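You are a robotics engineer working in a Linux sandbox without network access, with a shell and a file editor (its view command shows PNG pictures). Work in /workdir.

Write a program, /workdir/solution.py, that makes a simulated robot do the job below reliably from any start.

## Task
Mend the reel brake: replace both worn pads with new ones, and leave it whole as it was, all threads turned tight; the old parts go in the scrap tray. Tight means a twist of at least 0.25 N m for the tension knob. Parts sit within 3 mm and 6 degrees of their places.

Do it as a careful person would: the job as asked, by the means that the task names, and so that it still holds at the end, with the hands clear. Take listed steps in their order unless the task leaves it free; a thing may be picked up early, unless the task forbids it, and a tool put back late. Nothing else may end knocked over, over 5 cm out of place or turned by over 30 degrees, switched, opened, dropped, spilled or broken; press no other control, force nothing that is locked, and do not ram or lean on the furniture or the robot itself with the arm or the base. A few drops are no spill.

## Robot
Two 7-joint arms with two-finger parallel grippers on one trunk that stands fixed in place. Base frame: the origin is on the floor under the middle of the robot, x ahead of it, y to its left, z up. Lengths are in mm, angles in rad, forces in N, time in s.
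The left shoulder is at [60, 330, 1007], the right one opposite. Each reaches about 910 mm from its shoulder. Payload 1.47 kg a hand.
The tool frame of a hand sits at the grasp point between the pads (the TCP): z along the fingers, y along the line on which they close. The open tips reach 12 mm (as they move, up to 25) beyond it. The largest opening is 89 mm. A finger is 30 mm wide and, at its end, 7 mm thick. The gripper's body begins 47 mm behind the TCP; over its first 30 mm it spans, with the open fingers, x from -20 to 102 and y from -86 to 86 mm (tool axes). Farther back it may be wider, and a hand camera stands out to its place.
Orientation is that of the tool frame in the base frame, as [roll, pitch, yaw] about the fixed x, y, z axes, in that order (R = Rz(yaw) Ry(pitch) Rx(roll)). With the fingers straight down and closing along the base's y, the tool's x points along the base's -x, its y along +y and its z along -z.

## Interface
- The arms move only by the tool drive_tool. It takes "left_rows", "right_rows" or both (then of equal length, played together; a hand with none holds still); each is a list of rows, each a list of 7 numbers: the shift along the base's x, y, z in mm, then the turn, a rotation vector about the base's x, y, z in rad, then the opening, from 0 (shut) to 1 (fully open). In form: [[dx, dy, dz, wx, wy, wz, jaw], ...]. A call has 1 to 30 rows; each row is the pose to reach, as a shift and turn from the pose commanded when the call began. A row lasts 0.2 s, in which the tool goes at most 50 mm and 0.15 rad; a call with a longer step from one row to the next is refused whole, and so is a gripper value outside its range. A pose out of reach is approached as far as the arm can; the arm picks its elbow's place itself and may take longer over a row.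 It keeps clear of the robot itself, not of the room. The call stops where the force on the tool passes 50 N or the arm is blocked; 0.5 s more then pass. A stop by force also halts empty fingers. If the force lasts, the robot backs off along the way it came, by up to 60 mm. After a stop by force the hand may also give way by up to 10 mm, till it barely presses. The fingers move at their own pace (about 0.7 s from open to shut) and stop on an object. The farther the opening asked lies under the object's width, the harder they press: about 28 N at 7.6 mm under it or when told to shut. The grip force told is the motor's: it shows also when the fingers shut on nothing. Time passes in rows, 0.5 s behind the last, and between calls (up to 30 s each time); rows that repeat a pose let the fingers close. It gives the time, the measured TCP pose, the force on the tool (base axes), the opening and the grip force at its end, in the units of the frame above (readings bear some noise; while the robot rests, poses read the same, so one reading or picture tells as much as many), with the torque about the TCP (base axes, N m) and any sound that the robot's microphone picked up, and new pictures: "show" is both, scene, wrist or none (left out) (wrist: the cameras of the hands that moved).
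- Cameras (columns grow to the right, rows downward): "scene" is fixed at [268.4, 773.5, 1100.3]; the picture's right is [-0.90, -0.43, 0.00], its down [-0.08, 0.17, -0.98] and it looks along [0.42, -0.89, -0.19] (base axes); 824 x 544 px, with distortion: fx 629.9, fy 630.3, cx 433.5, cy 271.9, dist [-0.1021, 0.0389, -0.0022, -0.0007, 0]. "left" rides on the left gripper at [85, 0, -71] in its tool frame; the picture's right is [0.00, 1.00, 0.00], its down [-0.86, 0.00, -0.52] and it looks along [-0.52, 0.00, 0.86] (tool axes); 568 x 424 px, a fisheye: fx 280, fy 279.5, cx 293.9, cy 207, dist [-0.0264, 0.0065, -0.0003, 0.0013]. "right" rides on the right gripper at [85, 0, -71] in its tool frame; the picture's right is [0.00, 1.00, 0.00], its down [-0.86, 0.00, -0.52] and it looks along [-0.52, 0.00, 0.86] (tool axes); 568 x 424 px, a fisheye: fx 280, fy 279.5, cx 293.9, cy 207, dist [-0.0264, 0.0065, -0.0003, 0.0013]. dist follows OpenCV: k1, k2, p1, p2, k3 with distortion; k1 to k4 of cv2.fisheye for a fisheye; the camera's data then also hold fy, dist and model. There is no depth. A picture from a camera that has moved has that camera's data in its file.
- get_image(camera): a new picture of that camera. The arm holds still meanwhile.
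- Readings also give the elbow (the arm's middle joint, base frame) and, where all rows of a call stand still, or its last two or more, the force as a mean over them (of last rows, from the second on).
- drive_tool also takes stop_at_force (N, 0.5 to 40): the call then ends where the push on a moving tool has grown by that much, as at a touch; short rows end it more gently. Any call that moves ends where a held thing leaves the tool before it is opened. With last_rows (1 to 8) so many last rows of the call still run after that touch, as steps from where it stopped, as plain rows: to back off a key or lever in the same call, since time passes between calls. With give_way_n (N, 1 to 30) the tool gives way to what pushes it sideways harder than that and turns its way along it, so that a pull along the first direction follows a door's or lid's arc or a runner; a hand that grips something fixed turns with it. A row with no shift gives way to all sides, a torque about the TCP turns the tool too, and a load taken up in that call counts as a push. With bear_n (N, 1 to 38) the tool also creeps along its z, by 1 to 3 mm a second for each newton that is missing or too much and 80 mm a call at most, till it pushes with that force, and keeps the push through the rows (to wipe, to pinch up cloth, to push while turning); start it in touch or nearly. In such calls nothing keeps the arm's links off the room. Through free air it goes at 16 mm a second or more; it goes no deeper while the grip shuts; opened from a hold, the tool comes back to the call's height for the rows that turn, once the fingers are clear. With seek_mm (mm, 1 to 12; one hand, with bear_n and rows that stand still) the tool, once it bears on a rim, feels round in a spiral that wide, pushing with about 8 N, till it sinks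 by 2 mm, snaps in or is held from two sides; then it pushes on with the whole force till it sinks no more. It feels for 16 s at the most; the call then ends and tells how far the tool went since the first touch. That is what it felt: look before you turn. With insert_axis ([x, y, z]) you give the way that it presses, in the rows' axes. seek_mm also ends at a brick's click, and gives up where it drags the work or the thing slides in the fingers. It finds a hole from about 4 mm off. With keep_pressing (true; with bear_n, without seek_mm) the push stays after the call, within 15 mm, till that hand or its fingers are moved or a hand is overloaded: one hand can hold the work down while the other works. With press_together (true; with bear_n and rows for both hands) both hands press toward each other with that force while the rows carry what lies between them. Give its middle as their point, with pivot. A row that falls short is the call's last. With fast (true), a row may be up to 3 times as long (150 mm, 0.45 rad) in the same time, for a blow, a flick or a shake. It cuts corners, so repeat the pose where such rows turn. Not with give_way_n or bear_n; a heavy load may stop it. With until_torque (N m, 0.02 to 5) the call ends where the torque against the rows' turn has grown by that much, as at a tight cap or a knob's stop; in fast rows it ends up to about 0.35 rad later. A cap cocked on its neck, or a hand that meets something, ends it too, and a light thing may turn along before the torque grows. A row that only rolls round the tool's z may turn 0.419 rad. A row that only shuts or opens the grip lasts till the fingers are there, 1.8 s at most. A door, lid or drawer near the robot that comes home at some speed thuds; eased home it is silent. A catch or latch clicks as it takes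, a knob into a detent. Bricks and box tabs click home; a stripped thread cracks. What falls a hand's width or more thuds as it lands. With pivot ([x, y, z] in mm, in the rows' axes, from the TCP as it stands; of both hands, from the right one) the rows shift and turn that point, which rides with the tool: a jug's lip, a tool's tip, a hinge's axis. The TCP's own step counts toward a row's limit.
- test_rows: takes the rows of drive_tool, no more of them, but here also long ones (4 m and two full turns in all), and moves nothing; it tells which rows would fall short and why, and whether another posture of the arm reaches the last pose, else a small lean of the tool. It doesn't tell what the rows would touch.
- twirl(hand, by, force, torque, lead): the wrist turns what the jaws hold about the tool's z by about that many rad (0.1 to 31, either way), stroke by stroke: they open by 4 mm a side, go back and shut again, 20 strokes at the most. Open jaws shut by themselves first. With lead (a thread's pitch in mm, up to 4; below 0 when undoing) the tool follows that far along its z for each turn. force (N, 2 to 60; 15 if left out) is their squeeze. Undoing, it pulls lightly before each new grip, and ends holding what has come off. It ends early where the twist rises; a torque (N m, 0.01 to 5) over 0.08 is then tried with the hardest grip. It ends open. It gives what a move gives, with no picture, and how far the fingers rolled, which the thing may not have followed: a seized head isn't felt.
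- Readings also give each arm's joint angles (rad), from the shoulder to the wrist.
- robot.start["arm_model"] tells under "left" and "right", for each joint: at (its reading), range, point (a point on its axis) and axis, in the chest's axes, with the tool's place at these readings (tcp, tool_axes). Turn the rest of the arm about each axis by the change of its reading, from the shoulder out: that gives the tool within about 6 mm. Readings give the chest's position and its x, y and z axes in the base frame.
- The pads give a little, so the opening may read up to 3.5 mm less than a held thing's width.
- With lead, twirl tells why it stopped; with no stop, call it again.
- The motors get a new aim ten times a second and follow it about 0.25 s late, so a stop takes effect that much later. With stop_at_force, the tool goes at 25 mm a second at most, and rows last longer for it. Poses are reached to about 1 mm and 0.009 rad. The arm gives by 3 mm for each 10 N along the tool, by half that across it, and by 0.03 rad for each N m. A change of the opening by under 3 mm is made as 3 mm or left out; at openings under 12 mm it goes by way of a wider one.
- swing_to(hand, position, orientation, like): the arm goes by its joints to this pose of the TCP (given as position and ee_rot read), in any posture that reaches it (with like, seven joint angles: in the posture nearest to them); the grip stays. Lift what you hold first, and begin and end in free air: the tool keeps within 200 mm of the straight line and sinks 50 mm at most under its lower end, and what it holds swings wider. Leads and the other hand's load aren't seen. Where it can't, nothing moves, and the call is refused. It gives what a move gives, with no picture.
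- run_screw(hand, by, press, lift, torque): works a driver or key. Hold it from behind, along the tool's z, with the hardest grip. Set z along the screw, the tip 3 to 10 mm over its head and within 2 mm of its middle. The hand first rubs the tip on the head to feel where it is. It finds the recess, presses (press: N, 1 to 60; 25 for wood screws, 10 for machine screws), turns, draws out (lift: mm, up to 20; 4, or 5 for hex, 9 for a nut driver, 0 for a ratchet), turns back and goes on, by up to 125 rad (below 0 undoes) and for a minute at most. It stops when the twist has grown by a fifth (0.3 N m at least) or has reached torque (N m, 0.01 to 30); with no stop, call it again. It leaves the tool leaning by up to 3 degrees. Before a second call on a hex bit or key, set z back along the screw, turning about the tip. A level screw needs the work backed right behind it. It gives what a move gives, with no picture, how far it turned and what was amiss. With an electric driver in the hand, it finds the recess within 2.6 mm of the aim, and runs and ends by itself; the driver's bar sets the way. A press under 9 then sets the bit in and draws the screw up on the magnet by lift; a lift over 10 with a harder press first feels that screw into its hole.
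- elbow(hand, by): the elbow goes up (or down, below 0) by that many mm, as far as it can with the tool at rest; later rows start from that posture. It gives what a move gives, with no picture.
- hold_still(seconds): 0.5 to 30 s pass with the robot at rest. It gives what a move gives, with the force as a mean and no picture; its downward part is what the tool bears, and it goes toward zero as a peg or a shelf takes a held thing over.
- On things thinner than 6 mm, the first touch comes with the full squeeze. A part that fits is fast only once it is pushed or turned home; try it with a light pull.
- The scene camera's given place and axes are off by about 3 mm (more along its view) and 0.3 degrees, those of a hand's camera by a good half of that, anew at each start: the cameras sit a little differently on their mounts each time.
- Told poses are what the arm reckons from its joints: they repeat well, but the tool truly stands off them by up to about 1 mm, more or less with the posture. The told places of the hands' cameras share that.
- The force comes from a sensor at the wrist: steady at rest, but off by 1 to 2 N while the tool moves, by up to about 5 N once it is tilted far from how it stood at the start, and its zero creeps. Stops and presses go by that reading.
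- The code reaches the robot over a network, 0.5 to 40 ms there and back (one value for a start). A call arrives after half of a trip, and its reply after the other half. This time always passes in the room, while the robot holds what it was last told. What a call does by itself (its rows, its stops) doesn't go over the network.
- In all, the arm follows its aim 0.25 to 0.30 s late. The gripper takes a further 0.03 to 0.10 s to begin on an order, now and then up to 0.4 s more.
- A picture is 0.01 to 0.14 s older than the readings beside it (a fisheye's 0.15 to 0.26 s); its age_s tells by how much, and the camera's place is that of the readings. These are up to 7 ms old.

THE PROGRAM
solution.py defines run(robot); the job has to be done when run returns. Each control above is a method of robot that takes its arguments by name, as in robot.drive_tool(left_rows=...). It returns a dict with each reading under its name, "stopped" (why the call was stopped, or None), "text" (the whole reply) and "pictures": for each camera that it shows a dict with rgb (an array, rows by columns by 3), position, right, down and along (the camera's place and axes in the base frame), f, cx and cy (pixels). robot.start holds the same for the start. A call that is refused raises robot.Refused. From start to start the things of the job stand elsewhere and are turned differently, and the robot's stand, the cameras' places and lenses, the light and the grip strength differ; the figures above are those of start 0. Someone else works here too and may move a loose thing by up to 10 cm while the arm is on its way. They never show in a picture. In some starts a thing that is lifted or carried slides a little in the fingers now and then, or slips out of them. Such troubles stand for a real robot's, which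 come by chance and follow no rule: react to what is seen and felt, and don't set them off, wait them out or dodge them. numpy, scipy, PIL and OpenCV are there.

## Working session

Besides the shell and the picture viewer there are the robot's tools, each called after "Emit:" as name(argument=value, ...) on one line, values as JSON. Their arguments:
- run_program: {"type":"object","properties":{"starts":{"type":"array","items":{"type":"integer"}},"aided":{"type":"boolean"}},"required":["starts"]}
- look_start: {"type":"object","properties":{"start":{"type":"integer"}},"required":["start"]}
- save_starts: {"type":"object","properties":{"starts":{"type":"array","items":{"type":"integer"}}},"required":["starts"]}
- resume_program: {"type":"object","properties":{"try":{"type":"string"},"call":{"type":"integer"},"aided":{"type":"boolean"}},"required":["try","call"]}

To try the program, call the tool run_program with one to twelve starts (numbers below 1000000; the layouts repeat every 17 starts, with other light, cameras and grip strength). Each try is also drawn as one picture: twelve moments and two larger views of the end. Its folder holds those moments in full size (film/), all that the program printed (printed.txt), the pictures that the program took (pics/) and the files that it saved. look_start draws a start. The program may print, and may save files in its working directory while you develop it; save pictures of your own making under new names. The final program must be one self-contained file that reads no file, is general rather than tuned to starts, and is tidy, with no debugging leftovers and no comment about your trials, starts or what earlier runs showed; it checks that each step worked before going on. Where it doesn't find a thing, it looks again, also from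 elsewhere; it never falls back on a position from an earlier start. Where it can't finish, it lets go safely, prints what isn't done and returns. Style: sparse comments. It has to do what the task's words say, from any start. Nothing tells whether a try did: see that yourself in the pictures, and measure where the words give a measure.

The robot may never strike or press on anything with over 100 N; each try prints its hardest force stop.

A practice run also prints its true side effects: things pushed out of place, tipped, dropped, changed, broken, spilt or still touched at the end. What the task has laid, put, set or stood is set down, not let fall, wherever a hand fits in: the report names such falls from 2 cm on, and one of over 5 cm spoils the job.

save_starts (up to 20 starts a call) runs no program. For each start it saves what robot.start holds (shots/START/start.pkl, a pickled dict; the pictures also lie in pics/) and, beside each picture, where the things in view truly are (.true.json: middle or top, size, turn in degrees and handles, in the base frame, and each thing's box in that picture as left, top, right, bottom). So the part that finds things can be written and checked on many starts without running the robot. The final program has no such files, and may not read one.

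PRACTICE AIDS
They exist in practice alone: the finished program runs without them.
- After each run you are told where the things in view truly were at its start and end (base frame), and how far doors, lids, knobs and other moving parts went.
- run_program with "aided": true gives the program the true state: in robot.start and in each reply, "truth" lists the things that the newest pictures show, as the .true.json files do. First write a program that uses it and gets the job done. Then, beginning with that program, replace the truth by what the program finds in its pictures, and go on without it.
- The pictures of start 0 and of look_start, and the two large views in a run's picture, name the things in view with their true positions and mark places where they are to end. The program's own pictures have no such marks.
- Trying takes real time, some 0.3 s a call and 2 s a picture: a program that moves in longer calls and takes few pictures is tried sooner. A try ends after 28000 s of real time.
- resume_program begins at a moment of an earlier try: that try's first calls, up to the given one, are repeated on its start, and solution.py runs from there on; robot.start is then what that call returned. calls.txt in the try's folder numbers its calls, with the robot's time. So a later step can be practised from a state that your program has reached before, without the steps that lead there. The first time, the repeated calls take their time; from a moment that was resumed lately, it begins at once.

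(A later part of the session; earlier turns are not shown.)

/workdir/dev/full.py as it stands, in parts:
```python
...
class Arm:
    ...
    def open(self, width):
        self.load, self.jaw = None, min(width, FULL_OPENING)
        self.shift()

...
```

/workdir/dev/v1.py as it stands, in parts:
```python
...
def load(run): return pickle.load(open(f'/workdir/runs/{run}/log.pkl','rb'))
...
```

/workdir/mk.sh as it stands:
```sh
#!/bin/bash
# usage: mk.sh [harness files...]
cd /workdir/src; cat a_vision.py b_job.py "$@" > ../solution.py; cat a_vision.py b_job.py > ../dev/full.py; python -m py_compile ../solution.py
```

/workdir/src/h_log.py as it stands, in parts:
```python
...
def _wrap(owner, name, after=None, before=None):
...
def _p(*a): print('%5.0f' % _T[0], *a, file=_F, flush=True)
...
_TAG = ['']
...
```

View /workdir/runs/025_start3004/film.png

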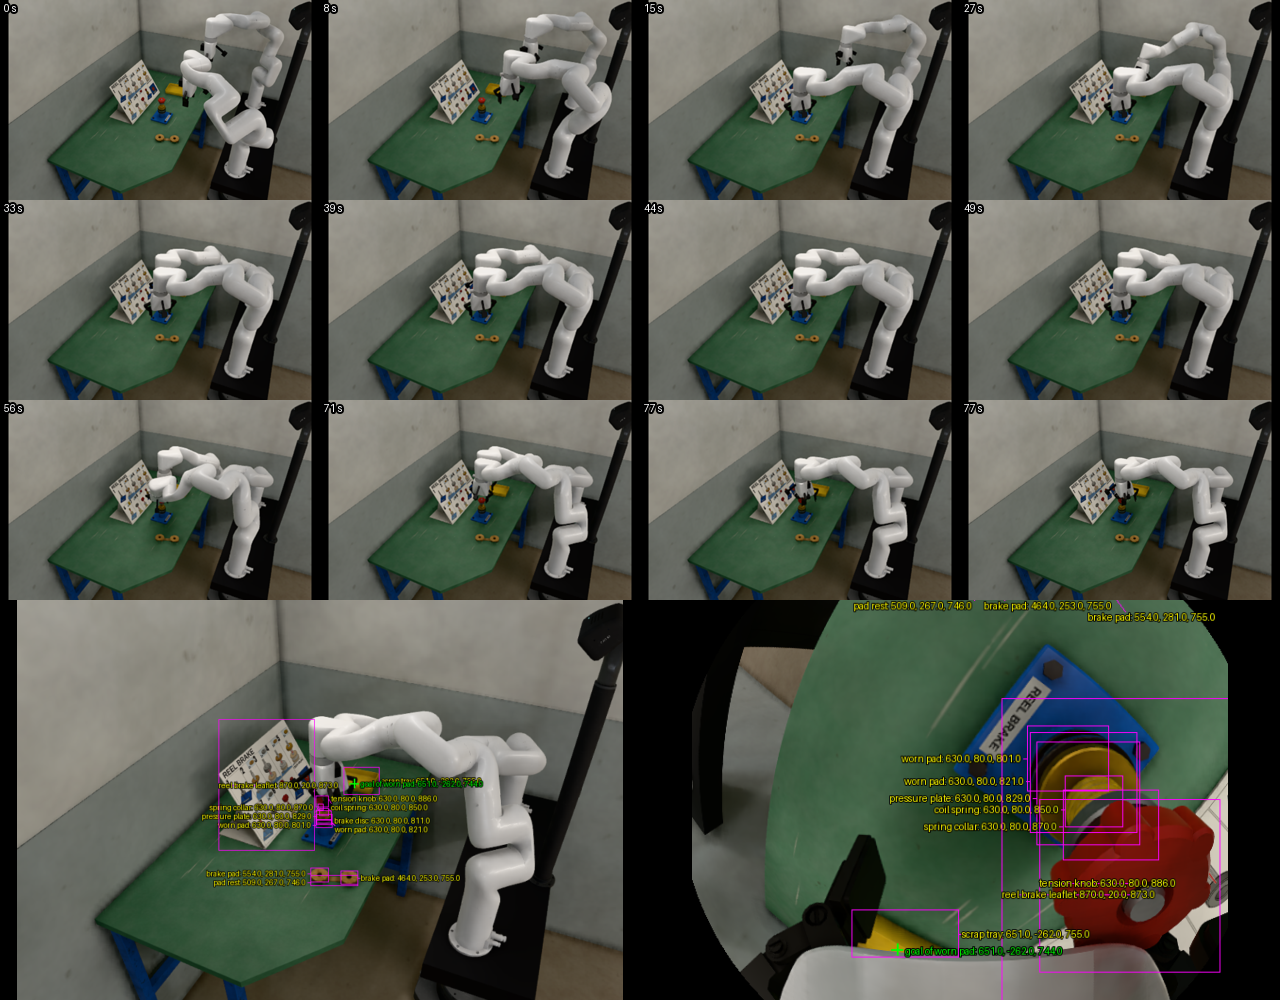

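```bash
cd /workdir; cut -c1-100 runs/025_start3004/calls.txt | head -34 | tr '\n' ';'; cat > src/h_verbose.py <<'E'
_wrap(Arm, 'play', None, lambda s, poses, **k: _TAG[0] in _V2 and _p('     play', s.side, len(poses), 'from', s.pose, 'to', poses[-1], k))
_wrap(Arm, 'read', lambda r, s, reply: _TAG[0] in _V2 and _p('     read', s.side, s.position, 'f', s.f, 'q', np.degrees(s.q).round(), 'o', s.opening, reply.get('stopped'), reply['text'][:150].replace('\n', ' | ') if reply.get('stopped') else ''))
_V2 = ('survey', 'park')
E
./mk.sh h_log.py h_verbose.py
```

```text
1 0.8 s drive_tool;2 4.2 s drive_tool;3 4.9 s drive_tool;4 8.3 s drive_tool;5 10.7 s drive_tool;6 11.7 s hold_still;7 11.7 s get_image;8 12.9 s swing_to;9 15.1 s drive_tool;10 16.1 s swing_to;11 18.1 s drive_tool;12 19.1 s hold_still;13 19.2 s get_image;14 21.2 s test_rows;15 22.2 s swing_to;16 24.2 s drive_tool;17 25.9 s drive_tool;18 27.0 s swing_to;19 28.7 s drive_tool;20 29.8 s hold_still;21 29.8 s get_image;22 29.8 s test_rows;23 31.8 s drive_tool;24 32.8 s hold_still;25 32.8 s get_image;26 32.9 s test_rows;27 34.9 s drive_tool;28 36.9 s drive_tool;29 38.7 s drive_tool;30 39.8 s hold_still;31 39.8 s get_image;32 39.9 s test_rows;33 42.1 s drive_tool;34 43.8 s drive_tool;
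```

Emit:
run_program(starts=[3004,3002], aided=true)

```text
start 3004: the program ran to its end; ended at 169 s after 127 calls; force stops 0; side effects: none; picture: runs/026_start3004/film.png
truly, at the start (base frame, mm): brake pad middle [464.0, 253.0, 755.0], turned -73.0 degrees; brake disc middle [630.0, 80.0, 811.0], turned -90.0 degrees; brake pad middle [554.0, 281.0, 755.0], turned -73.0 degrees; pressure plate middle [630.0, 80.0, 829.0], turned -90.0 degrees; coil spring middle [630.0, 80.0, 850.0], turned -90.0 degrees; spring collar middle [630.0, 80.0, 870.0], turned -90.0 degrees; tension knob middle [630.0, 80.0, 886.0], turned -90.0 degrees; worn pad middle [630.0, 80.0, 801.0], turned -90.0 degrees; worn pad middle [630.0, 80.0, 821.0], turned -90.0 degrees; scrap tray top [651.0, -262.0, 744.0], turned -86.0 degrees; pad rest middle [509.0, 267.0, 746.0], turned -73.0 degrees
truly, at the end (base frame, mm): brake pad middle [464.0, 253.0, 755.0], turned -73.0 degrees; brake disc middle [630.0, 80.0, 811.0], turned -90.0 degrees; brake pad middle [554.0, 281.0, 755.0], turned -73.0 degrees; pressure plate middle [630.0, 80.0, 829.0], turned -90.0 degrees; coil spring middle [630.0, 80.0, 850.0], turned -90.0 degrees; spring collar middle [630.0, 80.0, 870.0], turned -90.0 degrees; tension knob middle [630.0, 80.0, 886.0], turned -90.0 degrees; worn pad middle [630.0, 80.0, 801.0], turned -90.0 degrees; worn pad middle [630.0, 80.0, 821.0], turned -90.0 degrees; scrap tray top [651.0, -262.0, 744.0], turned -86.0 degrees; pad rest middle [509.0, 267.0, 746.0], turned -73.0 degrees; scrap tray middle [651.0, -262.0, 755.0], turned -86.0 degrees
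Stopped: stopped in row 8 (right hand): the arm was blocked (forearm on something outside); the commanded pose is now the measured one
Not done: find the brake, the new pads and the tray

start 3002: the program ran to its end; ended at 728 s after 466 calls; force stops 0; side effects: none; picture: runs/026_start3002/film.png
truly, at the start (base frame, mm): brake pad middle [560.0, 132.0, 755.0], turned -87.0 degrees; brake disc middle [630.0, 30.0, 811.0], turned -90.0 degrees; brake pad middle [654.0, 138.0, 755.0], turned -87.0 degrees; pressure plate middle [630.0, 30.0, 829.0], turned -90.0 degrees; coil spring middle [630.0, 30.0, 850.0], turned -90.0 degrees; spring collar middle [630.0, 30.0, 870.0], turned -90.0 degrees; tension knob middle [630.0, 30.0, 886.0], turned -90.0 degrees; worn pad middle [630.0, 30.0, 801.0], turned -90.0 degrees; worn pad middle [630.0, 30.0, 821.0], turned -90.0 degrees; scrap tray top [514.0, -214.0, 744.0], turned -65.0 degrees
truly, at the end (base frame, mm): brake pad middle [630.0, 30.0, 821.0], turned -93.0 degrees; brake disc middle [630.0, 30.0, 811.0], turned -92.0 degrees; brake pad middle [630.0, 30.0, 801.0], turned -95.0 degrees; pressure plate middle [630.0, 30.0, 829.0], turned -92.0 degrees; coil spring middle [630.0, 31.0, 850.0], turned -91.0 degrees; spring collar middle [630.0, 30.0, 870.0], turned -92.0 degrees; tension knob middle [630.0, 30.0, 886.0], turned -157.0 degrees; worn pad middle [544.0, -200.0, 747.0], turned -130.0 degrees; worn pad middle [482.0, -230.0, 747.0], turned -105.0 degrees; scrap tray top [514.0, -214.0, 744.0], turned -65.0 degrees; scrap tray middle [514.0, -214.0, 755.0], turned -65.0 degrees; pad rest middle [607.0, 135.0, 746.0], turned -87.0 degrees
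The brake is mended.
```

```bash
cd /workdir; cut -c1-230 runs/026_start3004/log.txt | head -90
```

```text
    0      play left 1 from [ 388.8  251.4 1079.8   -6.3    0. ] to [ 388.8  251.4 1079.8   -6.3    0. ] {}
    1      read left [ 388.8  251.4 1079.8] f [0.  0.1 0. ] q [  81.  -45.  -44.  122.  -30.   93. -136.] o 88.8 None 
    1      play left 14 from [ 388.8  251.4 1079.8   -6.3    0. ] to [ 388.8  251.4 1079.8   -0.9    0. ] {}
    4      read left [ 388.8  251.2 1079.9] f [0.1 0.3 0. ] q [ 10. -27.   3. 124.   1.  83. 140.] o 88.8 None 
    4      play right 1 from [ 381.3  -88.3 1141.1    6.3    0. ] to [ 381.3  -88.3 1141.1    6.3    0. ] {}
    5      read right [ 381.3  -88.3 1141.1] f [0.1 0.1 0.1] q [  45.  -13.   -7.  102.   -2.   91. -142.] o 88.8 None 
    5      play right 14 from [ 381.3  -88.3 1141.1    6.3    0. ] to [ 381.3  -88.3 1141.1    1.     0. ] {}
    8      read right [ 381.1  -88.  1141.8] f [0.3 0.5 0.5] q [ 11. -14.  21. 102.   5.  91. 154.] o 88.8 None 
    8      play left 9 from [ 388.8  251.4 1079.8   -0.9    0. ] to [ 505.   370.  1040.    -0.9    0.1] {}
   11      read left [ 504.5  370.7 1039.9] f [-0.1  0.  -0.2] q [  4. -10. -12. 117.   6.  69. 118.] o 88.8 None 
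   12      read left [ 504.2  370.4 1039.8] f [-0.2 -0.2 -0.1] q [  4. -10. -12. 117.   6.  69. 118.] o 88.8 None 
   13      read right [ 381.4  -88.5 1141.2] f [ 0.1  0.1 -0.1] q [ 34. -13.   2. 102.   1.  91. 158.] o 88.8 None 
   13    tuck survey [21.5  2.2] [  46.1 -336.9 1304. ] e [ 0.1 -0.2  0.1]
   13      play right 8 from [ 381.3  -88.3 1141.1    1.     0. ] to [ 447.3 -211.9 1040.     1.     0.1] {}
   15      read right [ 447.2 -212.2 1040.4] f [0.1 0.1 0.4] q [ 29. -18. -12. 123.  -1.  70. 139.] o 88.8 None 
   16      read right [ 447.1 -212.  1040.2] f [0.2 0.1 0.3] q [ 16. -17.  -1. 123.   3.  70. 136.] o 88.8 None 
   16    tuck survey [-11.9  -0.6] [  25.1 -340.9 1301.9] e [-0.2 -0.1  0.2]
   16      play right 7 from [ 447.3 -211.9 1040.     1.     0.1] to [ 505.  -320.  1040.     1.     0.1] {}
   18      read right [ 505.  -320.1 1040.5] f [0.6 0.4 0.3] q [ 10. -10. -11. 117.   6.  69. 118.] o 88.8 None 
   19      read right [ 504.7 -320.  1040.2] f [0.1 0.3 0.3] q [ 10. -10. -11. 117.   6.  69. 118.] o 88.8 None 
   22      read right [ 504.7 -320.2 1040.1] f [ 0.  -0.1  0.2] q [ -4. -10.   2. 117.   8.  69. 116.] o 88.8 None 
   22    tuck survey [-11.2   1.9] [  60.2 -328.  1305. ] e [-0.3 -0.2  0.1]
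   22      play right 7 from [ 505.  -320.  1040.     1.     0.1] to [ 549.6 -196.1  935.6    1.2    0.3] {}
   24      read right [ 549.6 -196.1  935.1] f [0.1 0.4 0.5] q [  2.   3.   8. 122.  21.  47. 107.] o 88.8 None 
   24      play right 6 from [ 549.6 -196.1  935.6    1.2    0.3] to [587.9 -90.  935.6   1.3   0.5] {}
   26      read right [588.3 -89.9 935.7] f [-0.2  0.1  0.3] q [  6.  14.  12. 111.  29.  45. 102.] o 88.8 None 
   27      read right [587.9 -90.1 936.2] f [-0.1  0.2  0.5] q [ 19.  14.  -2. 110.  34.  46.  99.] o 88.8 None 
   27    tuck survey [12.5 -2. ] [ 175.1 -291.  1279. ] e [-0.  -0.1  0.6]
   27      play right 6 from [587.9 -90.  935.6   1.3   0.5] to [626.2  16.2 935.6   1.5   0.6] {}
   28      read right [626.2  17.1 935.7] f [0.1 0.4 0.5] q [20. 29.  4. 92. 41. 49. 93.] o 88.8 None 
   30      read right [626.   16.4 935.6] f [0.  0.2 0.6] q [20. 28.  4. 92. 41. 49. 93.] o 88.8 None 
   30      play right 6 from [626.2  16.2 935.6   1.5   0.6] to [631.   79.  935.6   1.7   0. ] {}
   32      read right [629.4  77.8 934.6] f [-0.1  0.3 -0.5] q [ 36.  67.  -6.  19.   5.  95. 119.] o 88.8 None 
   33      read right [629.4  77.9 935.1] f [0.2 0.2 0.1] q [ 36.  66.  -6.  20.   5.  94. 119.] o 88.8 None 
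   33      play right 7 from [631.   79.  935.6   1.7   0. ] to [631.   79.  935.6   2.4   0. ] {}
   35      read right [630.3  77.9 935.3] f [0.1 0.1 0. ] q [36. 65. -1. 22.  1. 93. 77.] o 88.8 None 
   35      play right 6 from [631.   79.  935.6   2.4   0. ] to [631.   79.  935.6   3.1   0. ] {}
   37      read right [630.1  78.  935.3] f [ 0.   0.5 -0.2] q [35. 64.  2. 23. -2. 92. 36.] o 88.8 None 
   37      play right 6 from [631.   79.  935.6   3.1   0. ] to [631.   79.  935.6   3.8   0. ] {}
   38      read right [629.9  78.7 935.2] f [ 0.3  0.4 -0.1] q [35. 65.  2. 22. -1. 93.  0.] o 88.8 None 
   40      read right [629.9  78.6 935.2] f [ 0.1  0.3 -0.2] q [35. 65.  2. 22. -1. 93.  0.] o 88.8 None 
   40      play right 7 from [631.   79.  935.6   3.8   0. ] to [631.   79.  935.6   4.5   0. ] {}
   42      read right [630.1  77.9 934.9] f [ 0.3  0.6 -0.1] q [ 35.  66.   5.  19.  -4.  94. -42.] o 88.8 None 
   42      play right 6 from [631.   79.  935.6   4.5   0. ] to [631.   79.  935.6   5.2   0. ] {}
   44      read right [630.3  78.2 934.9] f [0.1 0.5 0. ] q [ 35.  66.   3.  19.  -3.  94. -84.] o 88.8 None 
   44      play right 6 from [631.   79.  935.6   5.2   0. ] to [631.   79.  935.6   5.9   0. ] {}
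   46      read right [630.1  78.9 935.3] f [-0.2  0.4 -0.3] q [  34.   64.    5.   23.   -5.   93. -119.] o 88.8 None 
   47      read right [630.2  78.9 935.3] f [0.2 0.3 0.2] q [  34.   64.    5.   23.   -5.   93. -119.] o 88.8 None 
   47 calib 4 [-1.4  0.1 -3.  -2.8 -2.3 -1.2] [630.   79.9] 0.84
   47      play right 9 from [631.   79.  935.6   5.9   0. ] to [594.6 -36.1 935.6   5.5   0. ] {}
   50      read right [594.6 -36.  935.6] f [-0.2  0.1  0. ] q [  31.   29.   -3.   83.    2.   68. -107.] o 88.8 None 
   50      play right 9 from [594.6 -36.1 935.6   5.5   0. ] to [580.1 -82.1 935.6   4.4   0. ] {}
   52      read right [579.8 -81.4 936. ] f [ 0.   0.5 -0.4] q [ 38.  22. -15.  94.   6.  65. -49.] o 88.8 None 
   52      play right 9 from [580.1 -82.1 935.6   4.4   0. ] to [ 565.6 -128.2  935.6    3.3    0. ] {}
   54      read right [ 565.2 -128.   936.1] f [ 0.2  0.6 -0.3] q [ 43.  17. -23. 102.   7.  62.  10.] o 88.8 None 
   54      play right 8 from [ 565.6 -128.2  935.6    3.3    0. ] to [ 552.6 -169.1  935.6    2.3    0. ] {}
   56      read right [ 552.6 -169.5  935.4] f [ 0.1  0.5 -0.3] q [ 46.  12. -30. 109.   7.  61.  64.] o 88.8 None 
   56      play right 8 from [ 552.6 -169.1  935.6    2.3    0. ] to [ 539.7 -210.   935.6    1.3    0. ] {}
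   58      read right [ 539.4 -209.2  935.7] f [-0.1  0.4  0.2] q [ 52.   8. -40. 114.   6.  59. 117.] o 88.8 None 
   58      play right 8 from [ 539.7 -210.   935.6    1.3    0. ] to [ 505.  -320.  1040.     1.     0.1] {}
   61      read right [ 511.1 -302.2 1012.9] f [0.1 0.6 0.1] q [ 49. -12. -45. 119.  -3.  65. 127.] o 88.8 stopped in row 8 (right hand): the arm was blocked (forearm on something outside); the commanded pose is now the measured o
   63      read right [ 511.1 -302.3 1012.9] f [ 0.   0.5 -0.1] q [ -8.  -8.   8. 119.   8.  65. 118.] o 88.8 None 
   63    tuck survey [-44.9   8.2] [  71.  -323.9 1303.9] e [0.6 0.3 0.4]
   63 !! MISHAP survey stopped in row 8 (right hand): the arm was blocked (forearm on something outside); the commanded pose is now the measured one  [  71.  -323.9 1303.9]
   63      play left 1 from [ 505.   370.  1040.    -0.9    0.1] to [ 505.   370.  1040.    -0.9    0.1] {}
   63      read left [ 505.3  369.6 1040.1] f [-0.1  0.3  0. ] q [  4. -10. -12. 116.   6.  69. 118.] o 88.8 None 
   63      play left 1 from [ 505.   370.  1040.    -0.9    0.1] to [ 505.   370.  1040.    -0.9    0.1] {}
   64      read left [ 505.3  369.6 1040.1] f [-0.2  0.2  0.1] q [  4. -10. -12. 116.   6.  69. 118.] o 88.8 None 
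   64      play right 1 from [ 510.5 -302.6 1012.5    1.     0.1] to [ 510.5 -302.6 1012.5    1.     0.1] {}
   65      read right [ 510.9 -302.2 1013.1] f [-0.2  0.4  0.5] q [ -8.  -8.   8. 119.   8.  65. 119.] o 88.8 None 
   65      play right 1 from [ 510.5 -302.6 1012.5    1.     0.1] to [ 510.5 -302.6 1012.5    1.     0.1] {}
   66      read right [ 510.  -302.5 1012.9] f [ 0.3  0.3 -0.3] q [ -8.  -8.   8. 120.   8.  65. 118.] o 88.8 None 
   66      play left 1 from [ 505.   370.  1040.    -0.9    0.1] to [ 505.   370.  1040.    -0.9    0.1] {}
   66      read left [ 505.3  369.6 1040.1] f [0.1 0.2 0.1] q [  4. -10. -12. 116.   6.  69. 118.] o 88.8 None 
   67      read left [ 505.3  369.7 1040.1] f [-0.2  0.3  0.1] q [  4. -10. -12. 116.   6.  69. 118.] o 88.8 None 
   67      play right 2 from [ 510.5 -302.6 1012.5    1.     0.1] to [ 505.  -320.  1040.     1.     0.1] {}
   68      read right [ 505.  -319.9 1039.9] f [0.1 0.5 0.2] q [ -9. -10.   6. 117.   9.  69. 116.] o 88.8 None 
   70      read right [ 505. -320. 1040.] f [-0.1  0.4  0.1] q [ -9. -10.   6. 117.   9.  69. 116.] o 88.8 None 
   70      play right 7 from [ 505.  -320.  1040.     1.     0.1] to [ 549.3 -195.8  935.6    1.2    0.3] {}
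   75      read right [ 548.9 -195.7  935.3] f [-0.2  0.4 -0.2] q [ -2.   3.  12. 123.  21.  46. 108.] o 88.8 None 
   76      read right [ 549.4 -196.1  935.5] f [-0.1  0.8  0.3] q [ -2.   3.  12. 123.  21.  47. 108.] o 88.8 None 
   76      play right 6 from [ 549.3 -195.8  935.6    1.2    0.3] to [587.3 -89.4 935.6   1.3   0.5] {}
   78      read right [587.4 -88.5 936.3] f [0.  0.6 0.3] q [  2.  14.  17. 111.  28.  44. 103.] o 88.8 None 
   79      read right [587.2 -89.2 935.5] f [0.  0.7 0.7] q [ 20.  14.  -2. 111.  34.  46.  99.] o 88.8 None 
   79    tuck survey [16.9 -2. ] [ 174.8 -290.9 1278.9] e [-0.1  0.2 -0.1]
   79      play right 6 from [587.3 -89.4 935.6   1.3   0.5] to [625.3  17.1 935.6   1.5   0.6] {}
   80      read right [625.7  17.  935.8] f [0.  0.7 0.5] q [20. 29.  4. 92. 41. 49. 93.] o 88.8 None 
   81      read right [625.4  16.9 935.7] f [-0.1  0.5  0.6] q [20. 28.  4. 92. 41. 49. 93.] o 88.8 None 
   81      play right 6 from [625.3  17.1 935.6   1.5   0.6] to [630.   79.9 935.6   1.7   0. ] {}
   84      read right [628.7  79.5 934.6] f [ 0.1  0.4 -0.1] q [ 37.  61.  -6.  28.   6.  90. 119.] o 88.8 None 
```

```bash
cd /workdir; ls runs/025_start3002/pics | grep png | tr '\n' ' '; python - <<'E'
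import cv2, glob, numpy as np
fs=sorted(glob.glob('runs/025_start3004/pics/*.png'))[3:]
ims=[cv2.putText(cv2.resize(cv2.imread(f),(426,318)),f.split('/')[-1],(5,20),0,0.6,(255,255,255),2) for f in fs]
while len(ims)%4: ims.append(0*ims[0])
cv2.imwrite('pics/z.png',np.vstack([np.hstack(ims[i:i+4]) for i in range(0,len(ims),4)]))
E
```

```text
000_left.png 000_right.png 000_scene.png 008_left.png 016_right.png 024_right.png 029_right.png 036_right.png 043_right.png 057_left.png 061_left.png 066_left.png 071_left.png 076_left.png 080_left.png 159_left.png 177_left.png 
```

View /workdir/pics/z.png

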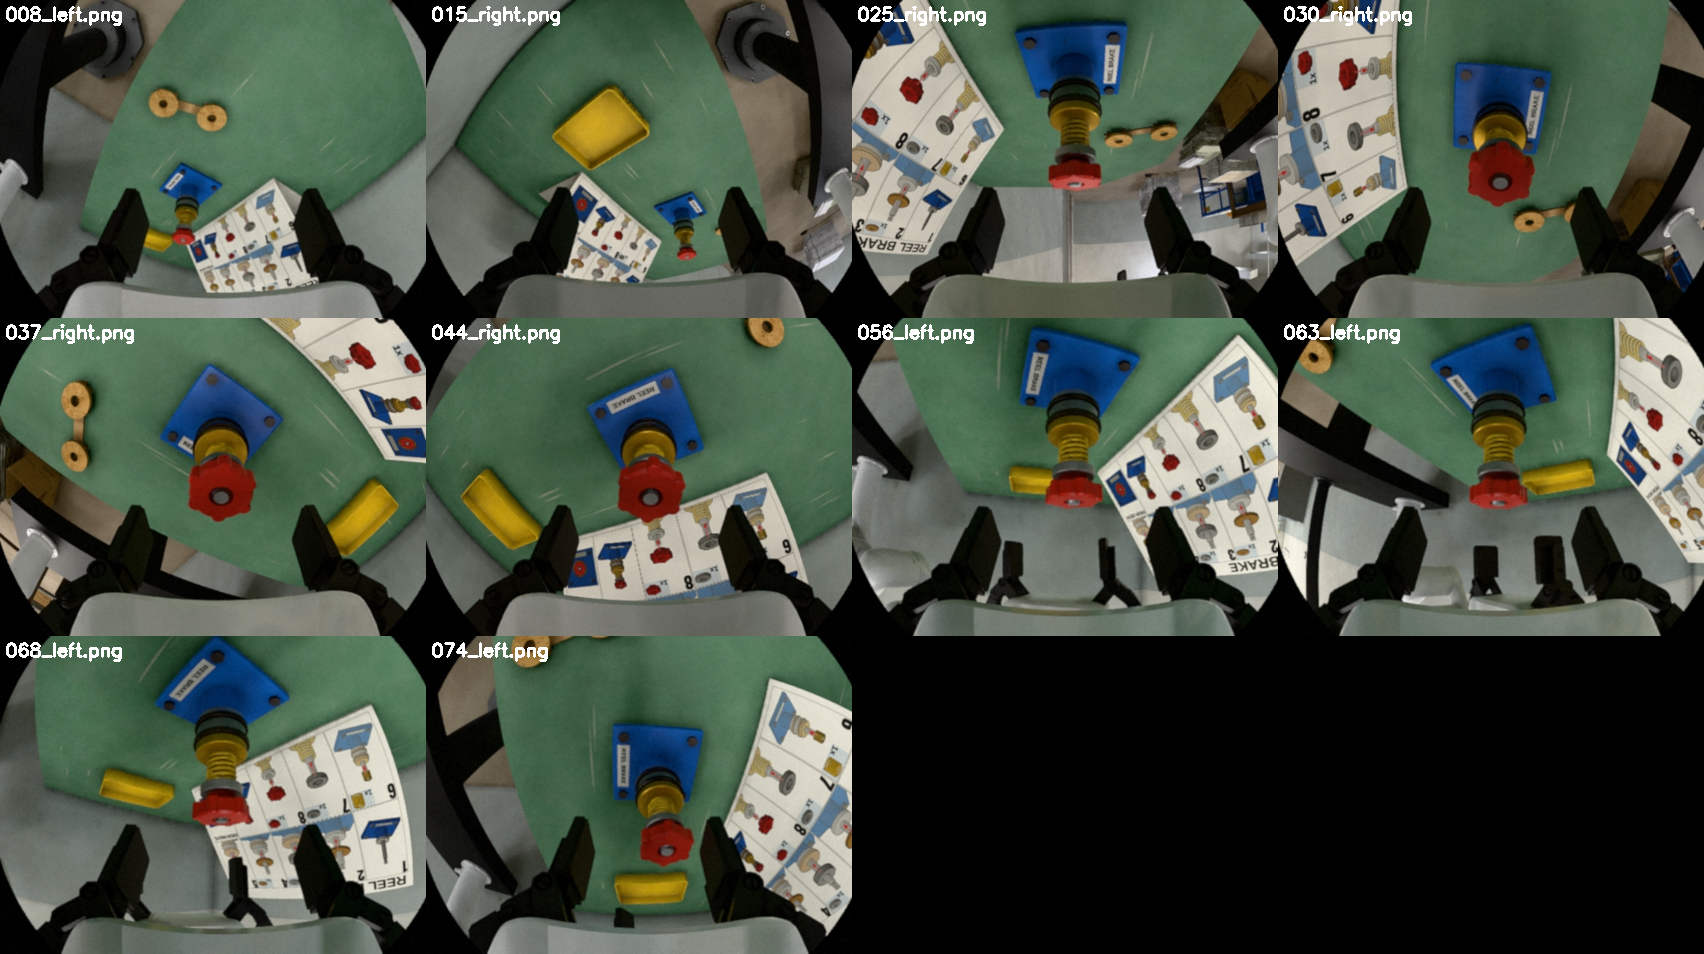

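```bash
cd /workdir; cat > solution.py <<'E'
def run(robot):
    print(robot.start['text'])
    print('STOPPED', robot.start['stopped'])
    r = robot.get_image(camera='left')
    for t in r.get('truth', []):
        if 'spring' in t['name']: print(t)
E
```

```text
(no output)
```

Emit:
resume_program(try="025_start3004", call=38, aided=true)

```text
start 3004: the program ran to its end; ended at 48 s after 1 calls; force stops 0; side effects: none; picture: runs/027_start3004/film.png
truly, at the start (base frame, mm): brake pad middle [464.0, 253.0, 755.0], turned -73.0 degrees; brake disc middle [630.0, 80.0, 811.0], turned -90.0 degrees; brake pad middle [554.0, 281.0, 755.0], turned -73.0 degrees; pressure plate middle [630.0, 80.0, 829.0], turned -90.0 degrees; coil spring middle [630.0, 80.0, 850.0], turned -90.0 degrees; spring collar middle [630.0, 80.0, 870.0], turned -90.0 degrees; tension knob middle [630.0, 80.0, 886.0], turned -90.0 degrees; worn pad middle [630.0, 80.0, 801.0], turned -90.0 degrees; worn pad middle [630.0, 80.0, 821.0], turned -90.0 degrees; scrap tray top [651.0, -262.0, 744.0], turned -86.0 degrees; pad rest middle [509.0, 267.0, 746.0], turned -73.0 degrees
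truly, at the end (base frame, mm): brake pad middle [464.0, 253.0, 755.0], turned -73.0 degrees; brake disc middle [630.0, 80.0, 811.0], turned -90.0 degrees; brake pad middle [554.0, 281.0, 755.0], turned -73.0 degrees; pressure plate middle [630.0, 80.0, 829.0], turned -90.0 degrees; coil spring middle [630.0, 80.0, 850.0], turned -90.0 degrees; spring collar middle [630.0, 80.0, 870.0], turned -90.0 degrees; tension knob middle [630.0, 80.0, 886.0], turned -90.0 degrees; worn pad middle [630.0, 80.0, 801.0], turned -90.0 degrees; worn pad middle [630.0, 80.0, 821.0], turned -90.0 degrees; scrap tray top [651.0, -262.0, 744.0], turned -86.0 degrees; reel brake leaflet middle [870.0, 20.0, 873.0], turned -91.0 degrees; pad rest middle [509.0, 267.0, 746.0], turned -73.0 degrees; scrap tray middle [651.0, -262.0, 755.0], turned -86.0 degrees
time: 48.3
left_position: [504.5, 370.1, 1039.9]
left_ee_rot: [3.14, 0.152, 2.23]
left_force: [0.0, 0.0, 0.0]
left_moment: [-0.01, 0.01, 0.0]
left_opening: 88.8
left_grip_force: 0.2
left_joint angles: [0.068, -0.178, -0.206, 2.042, 0.101, 1.197, 2.061]
left_elbow: [59.2, 341.0, 1303.9]
right_position: [623.9, 54.0, 935.7]
right_ee_rot: [3.142, -0.005, 2.714]
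right_force: [0.2, 0.7, -0.2]
right_moment: [-0.11, 0.05, 0.01]
right_opening: 88.8
right_grip_force: 0.0
right_joint angles: [0.6, 1.36, 0.061, -0.059, -0.058, 1.843, -2.117]
right_elbow: [304.2, -158.8, 1016.8]
right hand out of reach, approached as far as the arm can: row 2 (row 2: joint 4 at its end (1 is at the shoulder); short by 9.0 mm and 0.0 rad)
right joints allow a turn about the tool's z of: [5.061, -0.873]
chest position: [-0.1, 0.0, 1007.1]
chest axes: [[1.0, 0.0, 0.0], [0.0, 1.0, 0.0], [0.0, 0.0, 1.0]]
STOPPED None
{'name': 'coil spring', 'centre': [630.0, 80.0, 850.0], 'size': [28.0, 28.0, 32.0], 'yaw': -90.0, 'tilt': 0, 'foot_top_z': [834.0, 866.0]}
{'name': 'spring collar', 'centre': [630.0, 80.0, 870.0], 'size': [38.0, 38.0, 9.0], 'yaw': -90.0, 'tilt': 0, 'foot_top_z': [866.0, 875.0]}
```

Emit:
resume_program(try="025_start3002", call=159, aided=true)

```text
start 3002: the program ran to its end; ended at 246 s after 1 calls; force stops 0; side effects: brake spring is still touched; picture: runs/028_start3002/film.png
truly, at the start (base frame, mm): brake pad middle [560.0, 132.0, 755.0], turned -87.0 degrees; brake disc middle [630.0, 30.0, 811.0], turned -90.0 degrees; brake pad middle [654.0, 138.0, 755.0], turned -87.0 degrees; pressure plate middle [630.0, 30.0, 829.0], turned -90.0 degrees; coil spring middle [630.0, 30.0, 850.0], turned -90.0 degrees; spring collar middle [630.0, 30.0, 870.0], turned -90.0 degrees; tension knob middle [630.0, 30.0, 886.0], turned -90.0 degrees; worn pad middle [630.0, 30.0, 801.0], turned -90.0 degrees; worn pad middle [630.0, 30.0, 821.0], turned -90.0 degrees; scrap tray top [514.0, -214.0, 744.0], turned -65.0 degrees
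truly, at the end (base frame, mm): brake pad middle [560.0, 132.0, 755.0], turned -87.0 degrees; brake disc middle [630.0, 30.0, 811.0], turned -90.0 degrees; brake pad middle [654.0, 138.0, 755.0], turned -87.0 degrees; pressure plate middle [630.0, 30.0, 829.0], turned -90.0 degrees; coil spring middle [664.0, 400.0, 756.0], turned -59.0 degrees; spring collar middle [724.0, 294.0, 744.0], turned -66.0 degrees; tension knob middle [598.0, 292.0, 751.0], turned -173.0 degrees; worn pad middle [630.0, 30.0, 801.0], turned -90.0 degrees; worn pad middle [630.0, 30.0, 821.0], turned -90.0 degrees; scrap tray top [514.0, -214.0, 744.0], turned -65.0 degrees; pad rest middle [607.0, 135.0, 746.0], turned -87.0 degrees; scrap tray middle [514.0, -214.0, 755.0], turned -65.0 degrees; reel brake leaflet middle [838.0, -7.0, 873.0], turned -89.0 degrees
time: 246.5
left_position: [660.8, 403.4, 790.0]
left_ee_rot: [3.141, 0.627, 2.381]
left_force: [0.8, 1.1, 0.3]
left_moment: [-0.16, 0.11, -0.14]
left_opening: 27.3
left_grip_force: 28.2
left_joint angles: [-0.562, 0.595, 0.379, 1.941, 0.843, 0.438, 1.365]
left_elbow: [243.1, 422.9, 1221.9]
right_position: [504.7, -319.8, 1039.9]
right_ee_rot: [3.142, 0.152, -2.121]
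right_force: [0.1, -0.1, 0.2]
right_moment: [0.01, -0.01, 0.0]
right_opening: 88.8
right_grip_force: 0.0
right_joint angles: [0.632, -0.222, -0.611, 2.047, 0.0, 1.196, 2.147]
right_elbow: [59.9, -368.2, 1302.0]
left joints allow a turn about the tool's z of: [5.76, -1.745]
chest position: [-0.1, 0.1, 1006.9]
chest axes: [[1.0, 0.0, 0.0], [0.0, 1.0, 0.0], [0.0, 0.0, 1.0]]
stopped in row 2 (left hand): the force on the tool changed by as much as was asked; the commanded pose now lies on the row's line, as far along as the tool got
STOPPED stopped in row 2 (left hand): the force on the tool changed by as much as was asked; the commanded pose now lies on the row's line, as far along as the tool got
{'name': 'coil spring', 'centre': [664.0, 400.0, 756.0], 'size': [28.0, 28.0, 32.0], 'yaw': -59.0, 'tilt': 1, 'foot_top_z': [740.0, 772.0]}
{'name': 'spring collar', 'centre': [724.0, 294.0, 744.0], 'size': [38.0, 38.0, 9.0], 'yaw': -66.0, 'tilt': 0, 'foot_top_z': [740.0, 749.0]}
```

```bash
cd /workdir; grep -l 'TEXT.*short' runs/*/log.txt | head; grep -h 'TEXT.*short' runs/*/log.txt | cut -c1-250 | head -8; cat > solution.py <<'E'
import numpy as np
def show(tag, r):
    print(tag, r['right_position'], r['right_ee_rot'], np.degrees(r['right_joint angles']).round(), r['stopped'], [l for l in r['text'].split('\n') if 'short' in l or 'reach' in l or 'swing' in l or 'swung' in l])
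def run(robot):
    s = robot.start
    r = robot.drive_tool(right_rows=[[0,0,0,0,0,0,1]]); show('zero', r)
    r = robot.drive_tool(right_rows=[[0,0,5,0,0,0,1]]); show('up5', r)
    like = np.array(r['right_joint angles']); like[3] = 1.2
    try:
        r = robot.swing_to(hand='right', position=r['right_position'], orientation=r['right_ee_rot'], like=like.tolist()); show('swing', r)
    except robot.Refused as e: print('refused', e)
    r = robot.drive_tool(right_rows=[[0,0,0,0,0,0,1]]); show('zero', r)
    u = np.array([570, 390, 0.]) / np.hypot(570, 390)
    for d in range(8, 26, 2):
        t = robot.test_rows(right_rows=[[*(d * u), 0, 0, 0, 1]])['text']
        print(d, [l for l in t.split('\n') if 'short' in l or 'reach' in l])
    r = robot.drive_tool(right_rows=[[-10*i,-30*i,0,0,0,0,1] for i in range(1, 5)]); show('back', r)
E
python - <<'E'
import pickle,glob,numpy as np
S=set()
for f in sorted(glob.glob('/workdir/shots/*/start.pkl')):
    s=pickle.load(open(f,'rb'))
    m=s['arm_model']['right']
    j=m['joints'] if 'joints' in m else m
    S.add((tuple(np.round(s['chest position'])), str(np.round(j[1]['point'],0)) if isinstance(j,list) else str(list(j)[:8])))
print(S)
E
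```

```text
runs/023_start8/log.txt
  975 !! TEXT ['right hand out of reach, approached as far as the arm can: row 8 (row 8: the arm is stretched; short by 27.0 mm and 0.052 rad)']
  976 !! TEXT ['right hand out of reach, approached as far as the arm can: row 1 (row 1: the arm is stretched; short by 23.0 mm and 0.052 rad)']
  988 !! TEXT ['right hand out of reach, approached as far as the arm can: row 1 (row 1: the arm is stretched; short by 20.0 mm and 0.035 rad)']
  993 !! TEXT ['right hand out of reach, approached as far as the arm can: row 2 (row 2: the arm is stretched; short by 16.0 mm and 0.0 rad)']
{((np.float64(0.0), np.float64(0.0), np.float64(1007.0)), "['at', 'range', 'point', 'axis', 'slides', 'tcp', 'tool_axes']")}
```

Emit:
resume_program(try="025_start3004", call=38, aided=true)

```text
start 3004: the program ran to its end; ended at 54 s after 14 calls; force stops 0; side effects: none; picture: runs/029_start3004/film.png
truly, at the start (base frame, mm): brake pad middle [464.0, 253.0, 755.0], turned -73.0 degrees; brake disc middle [630.0, 80.0, 811.0], turned -90.0 degrees; brake pad middle [554.0, 281.0, 755.0], turned -73.0 degrees; pressure plate middle [630.0, 80.0, 829.0], turned -90.0 degrees; coil spring middle [630.0, 80.0, 850.0], turned -90.0 degrees; spring collar middle [630.0, 80.0, 870.0], turned -90.0 degrees; tension knob middle [630.0, 80.0, 886.0], turned -90.0 degrees; worn pad middle [630.0, 80.0, 801.0], turned -90.0 degrees; worn pad middle [630.0, 80.0, 821.0], turned -90.0 degrees; scrap tray top [651.0, -262.0, 744.0], turned -86.0 degrees; pad rest middle [509.0, 267.0, 746.0], turned -73.0 degrees
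truly, at the end (base frame, mm): brake pad middle [464.0, 253.0, 755.0], turned -73.0 degrees; brake disc middle [630.0, 80.0, 811.0], turned -90.0 degrees; brake pad middle [554.0, 281.0, 755.0], turned -73.0 degrees; pressure plate middle [630.0, 80.0, 829.0], turned -90.0 degrees; coil spring middle [630.0, 80.0, 850.0], turned -90.0 degrees; spring collar middle [630.0, 80.0, 870.0], turned -90.0 degrees; tension knob middle [630.0, 80.0, 886.0], turned -90.0 degrees; worn pad middle [630.0, 80.0, 801.0], turned -90.0 degrees; worn pad middle [630.0, 80.0, 821.0], turned -90.0 degrees; scrap tray top [651.0, -262.0, 744.0], turned -86.0 degrees; scrap tray middle [651.0, -262.0, 755.0], turned -86.0 degrees; pad rest middle [509.0, 267.0, 746.0], turned -73.0 degrees; reel brake leaflet middle [870.0, 20.0, 873.0], turned -91.0 degrees
zero [623.9, 54.0, 936.1] [-3.14, -0.005, 2.714] [  34.   78.    3.   -3.   -3.  106. -121.] None []
up5 [624.0, 54.1, 940.8] [-3.14, -0.005, 2.714] [  34.   77.    3.   -2.   -3.  105. -121.] None []
swing [623.5, 54.1, 941.3] [3.14, -0.003, 2.714] [  23.   51.   24.   48.  -18.   83. -114.] None []
zero [623.6, 54.0, 940.7] [3.14, -0.005, 2.712] [  23.   51.   24.   48.  -18.   83. -114.] None []
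8 ['every row is in reach']
10 ['every row is in reach']
12 ['every row is in reach']
14 ['every row is in reach']
16 ['every row is in reach']
18 ['every row is in reach']
20 ['every row is in reach']
22 ['right hand would fall short: row 1 (row 1: the arm is stretched; short by 6.0 mm and 0.0 rad; no clear posture reaches the last pose from here; it does with the tool turned by [0.244, -0.105, 0.0] rad about the base axes)']
24 ['right hand would fall short: row 1 (row 1: the arm is stretched; short by 8.0 mm and 0.0 rad; no clear posture reaches the last pose from here; it does with the tool turned by [0.244, -0.105, 0.0] rad about the base axes)']
back [583.9, -66.1, 940.3] [3.138, -0.005, 2.712] [   5.   26.   27.   90.  -12.   67. -121.] None []
```

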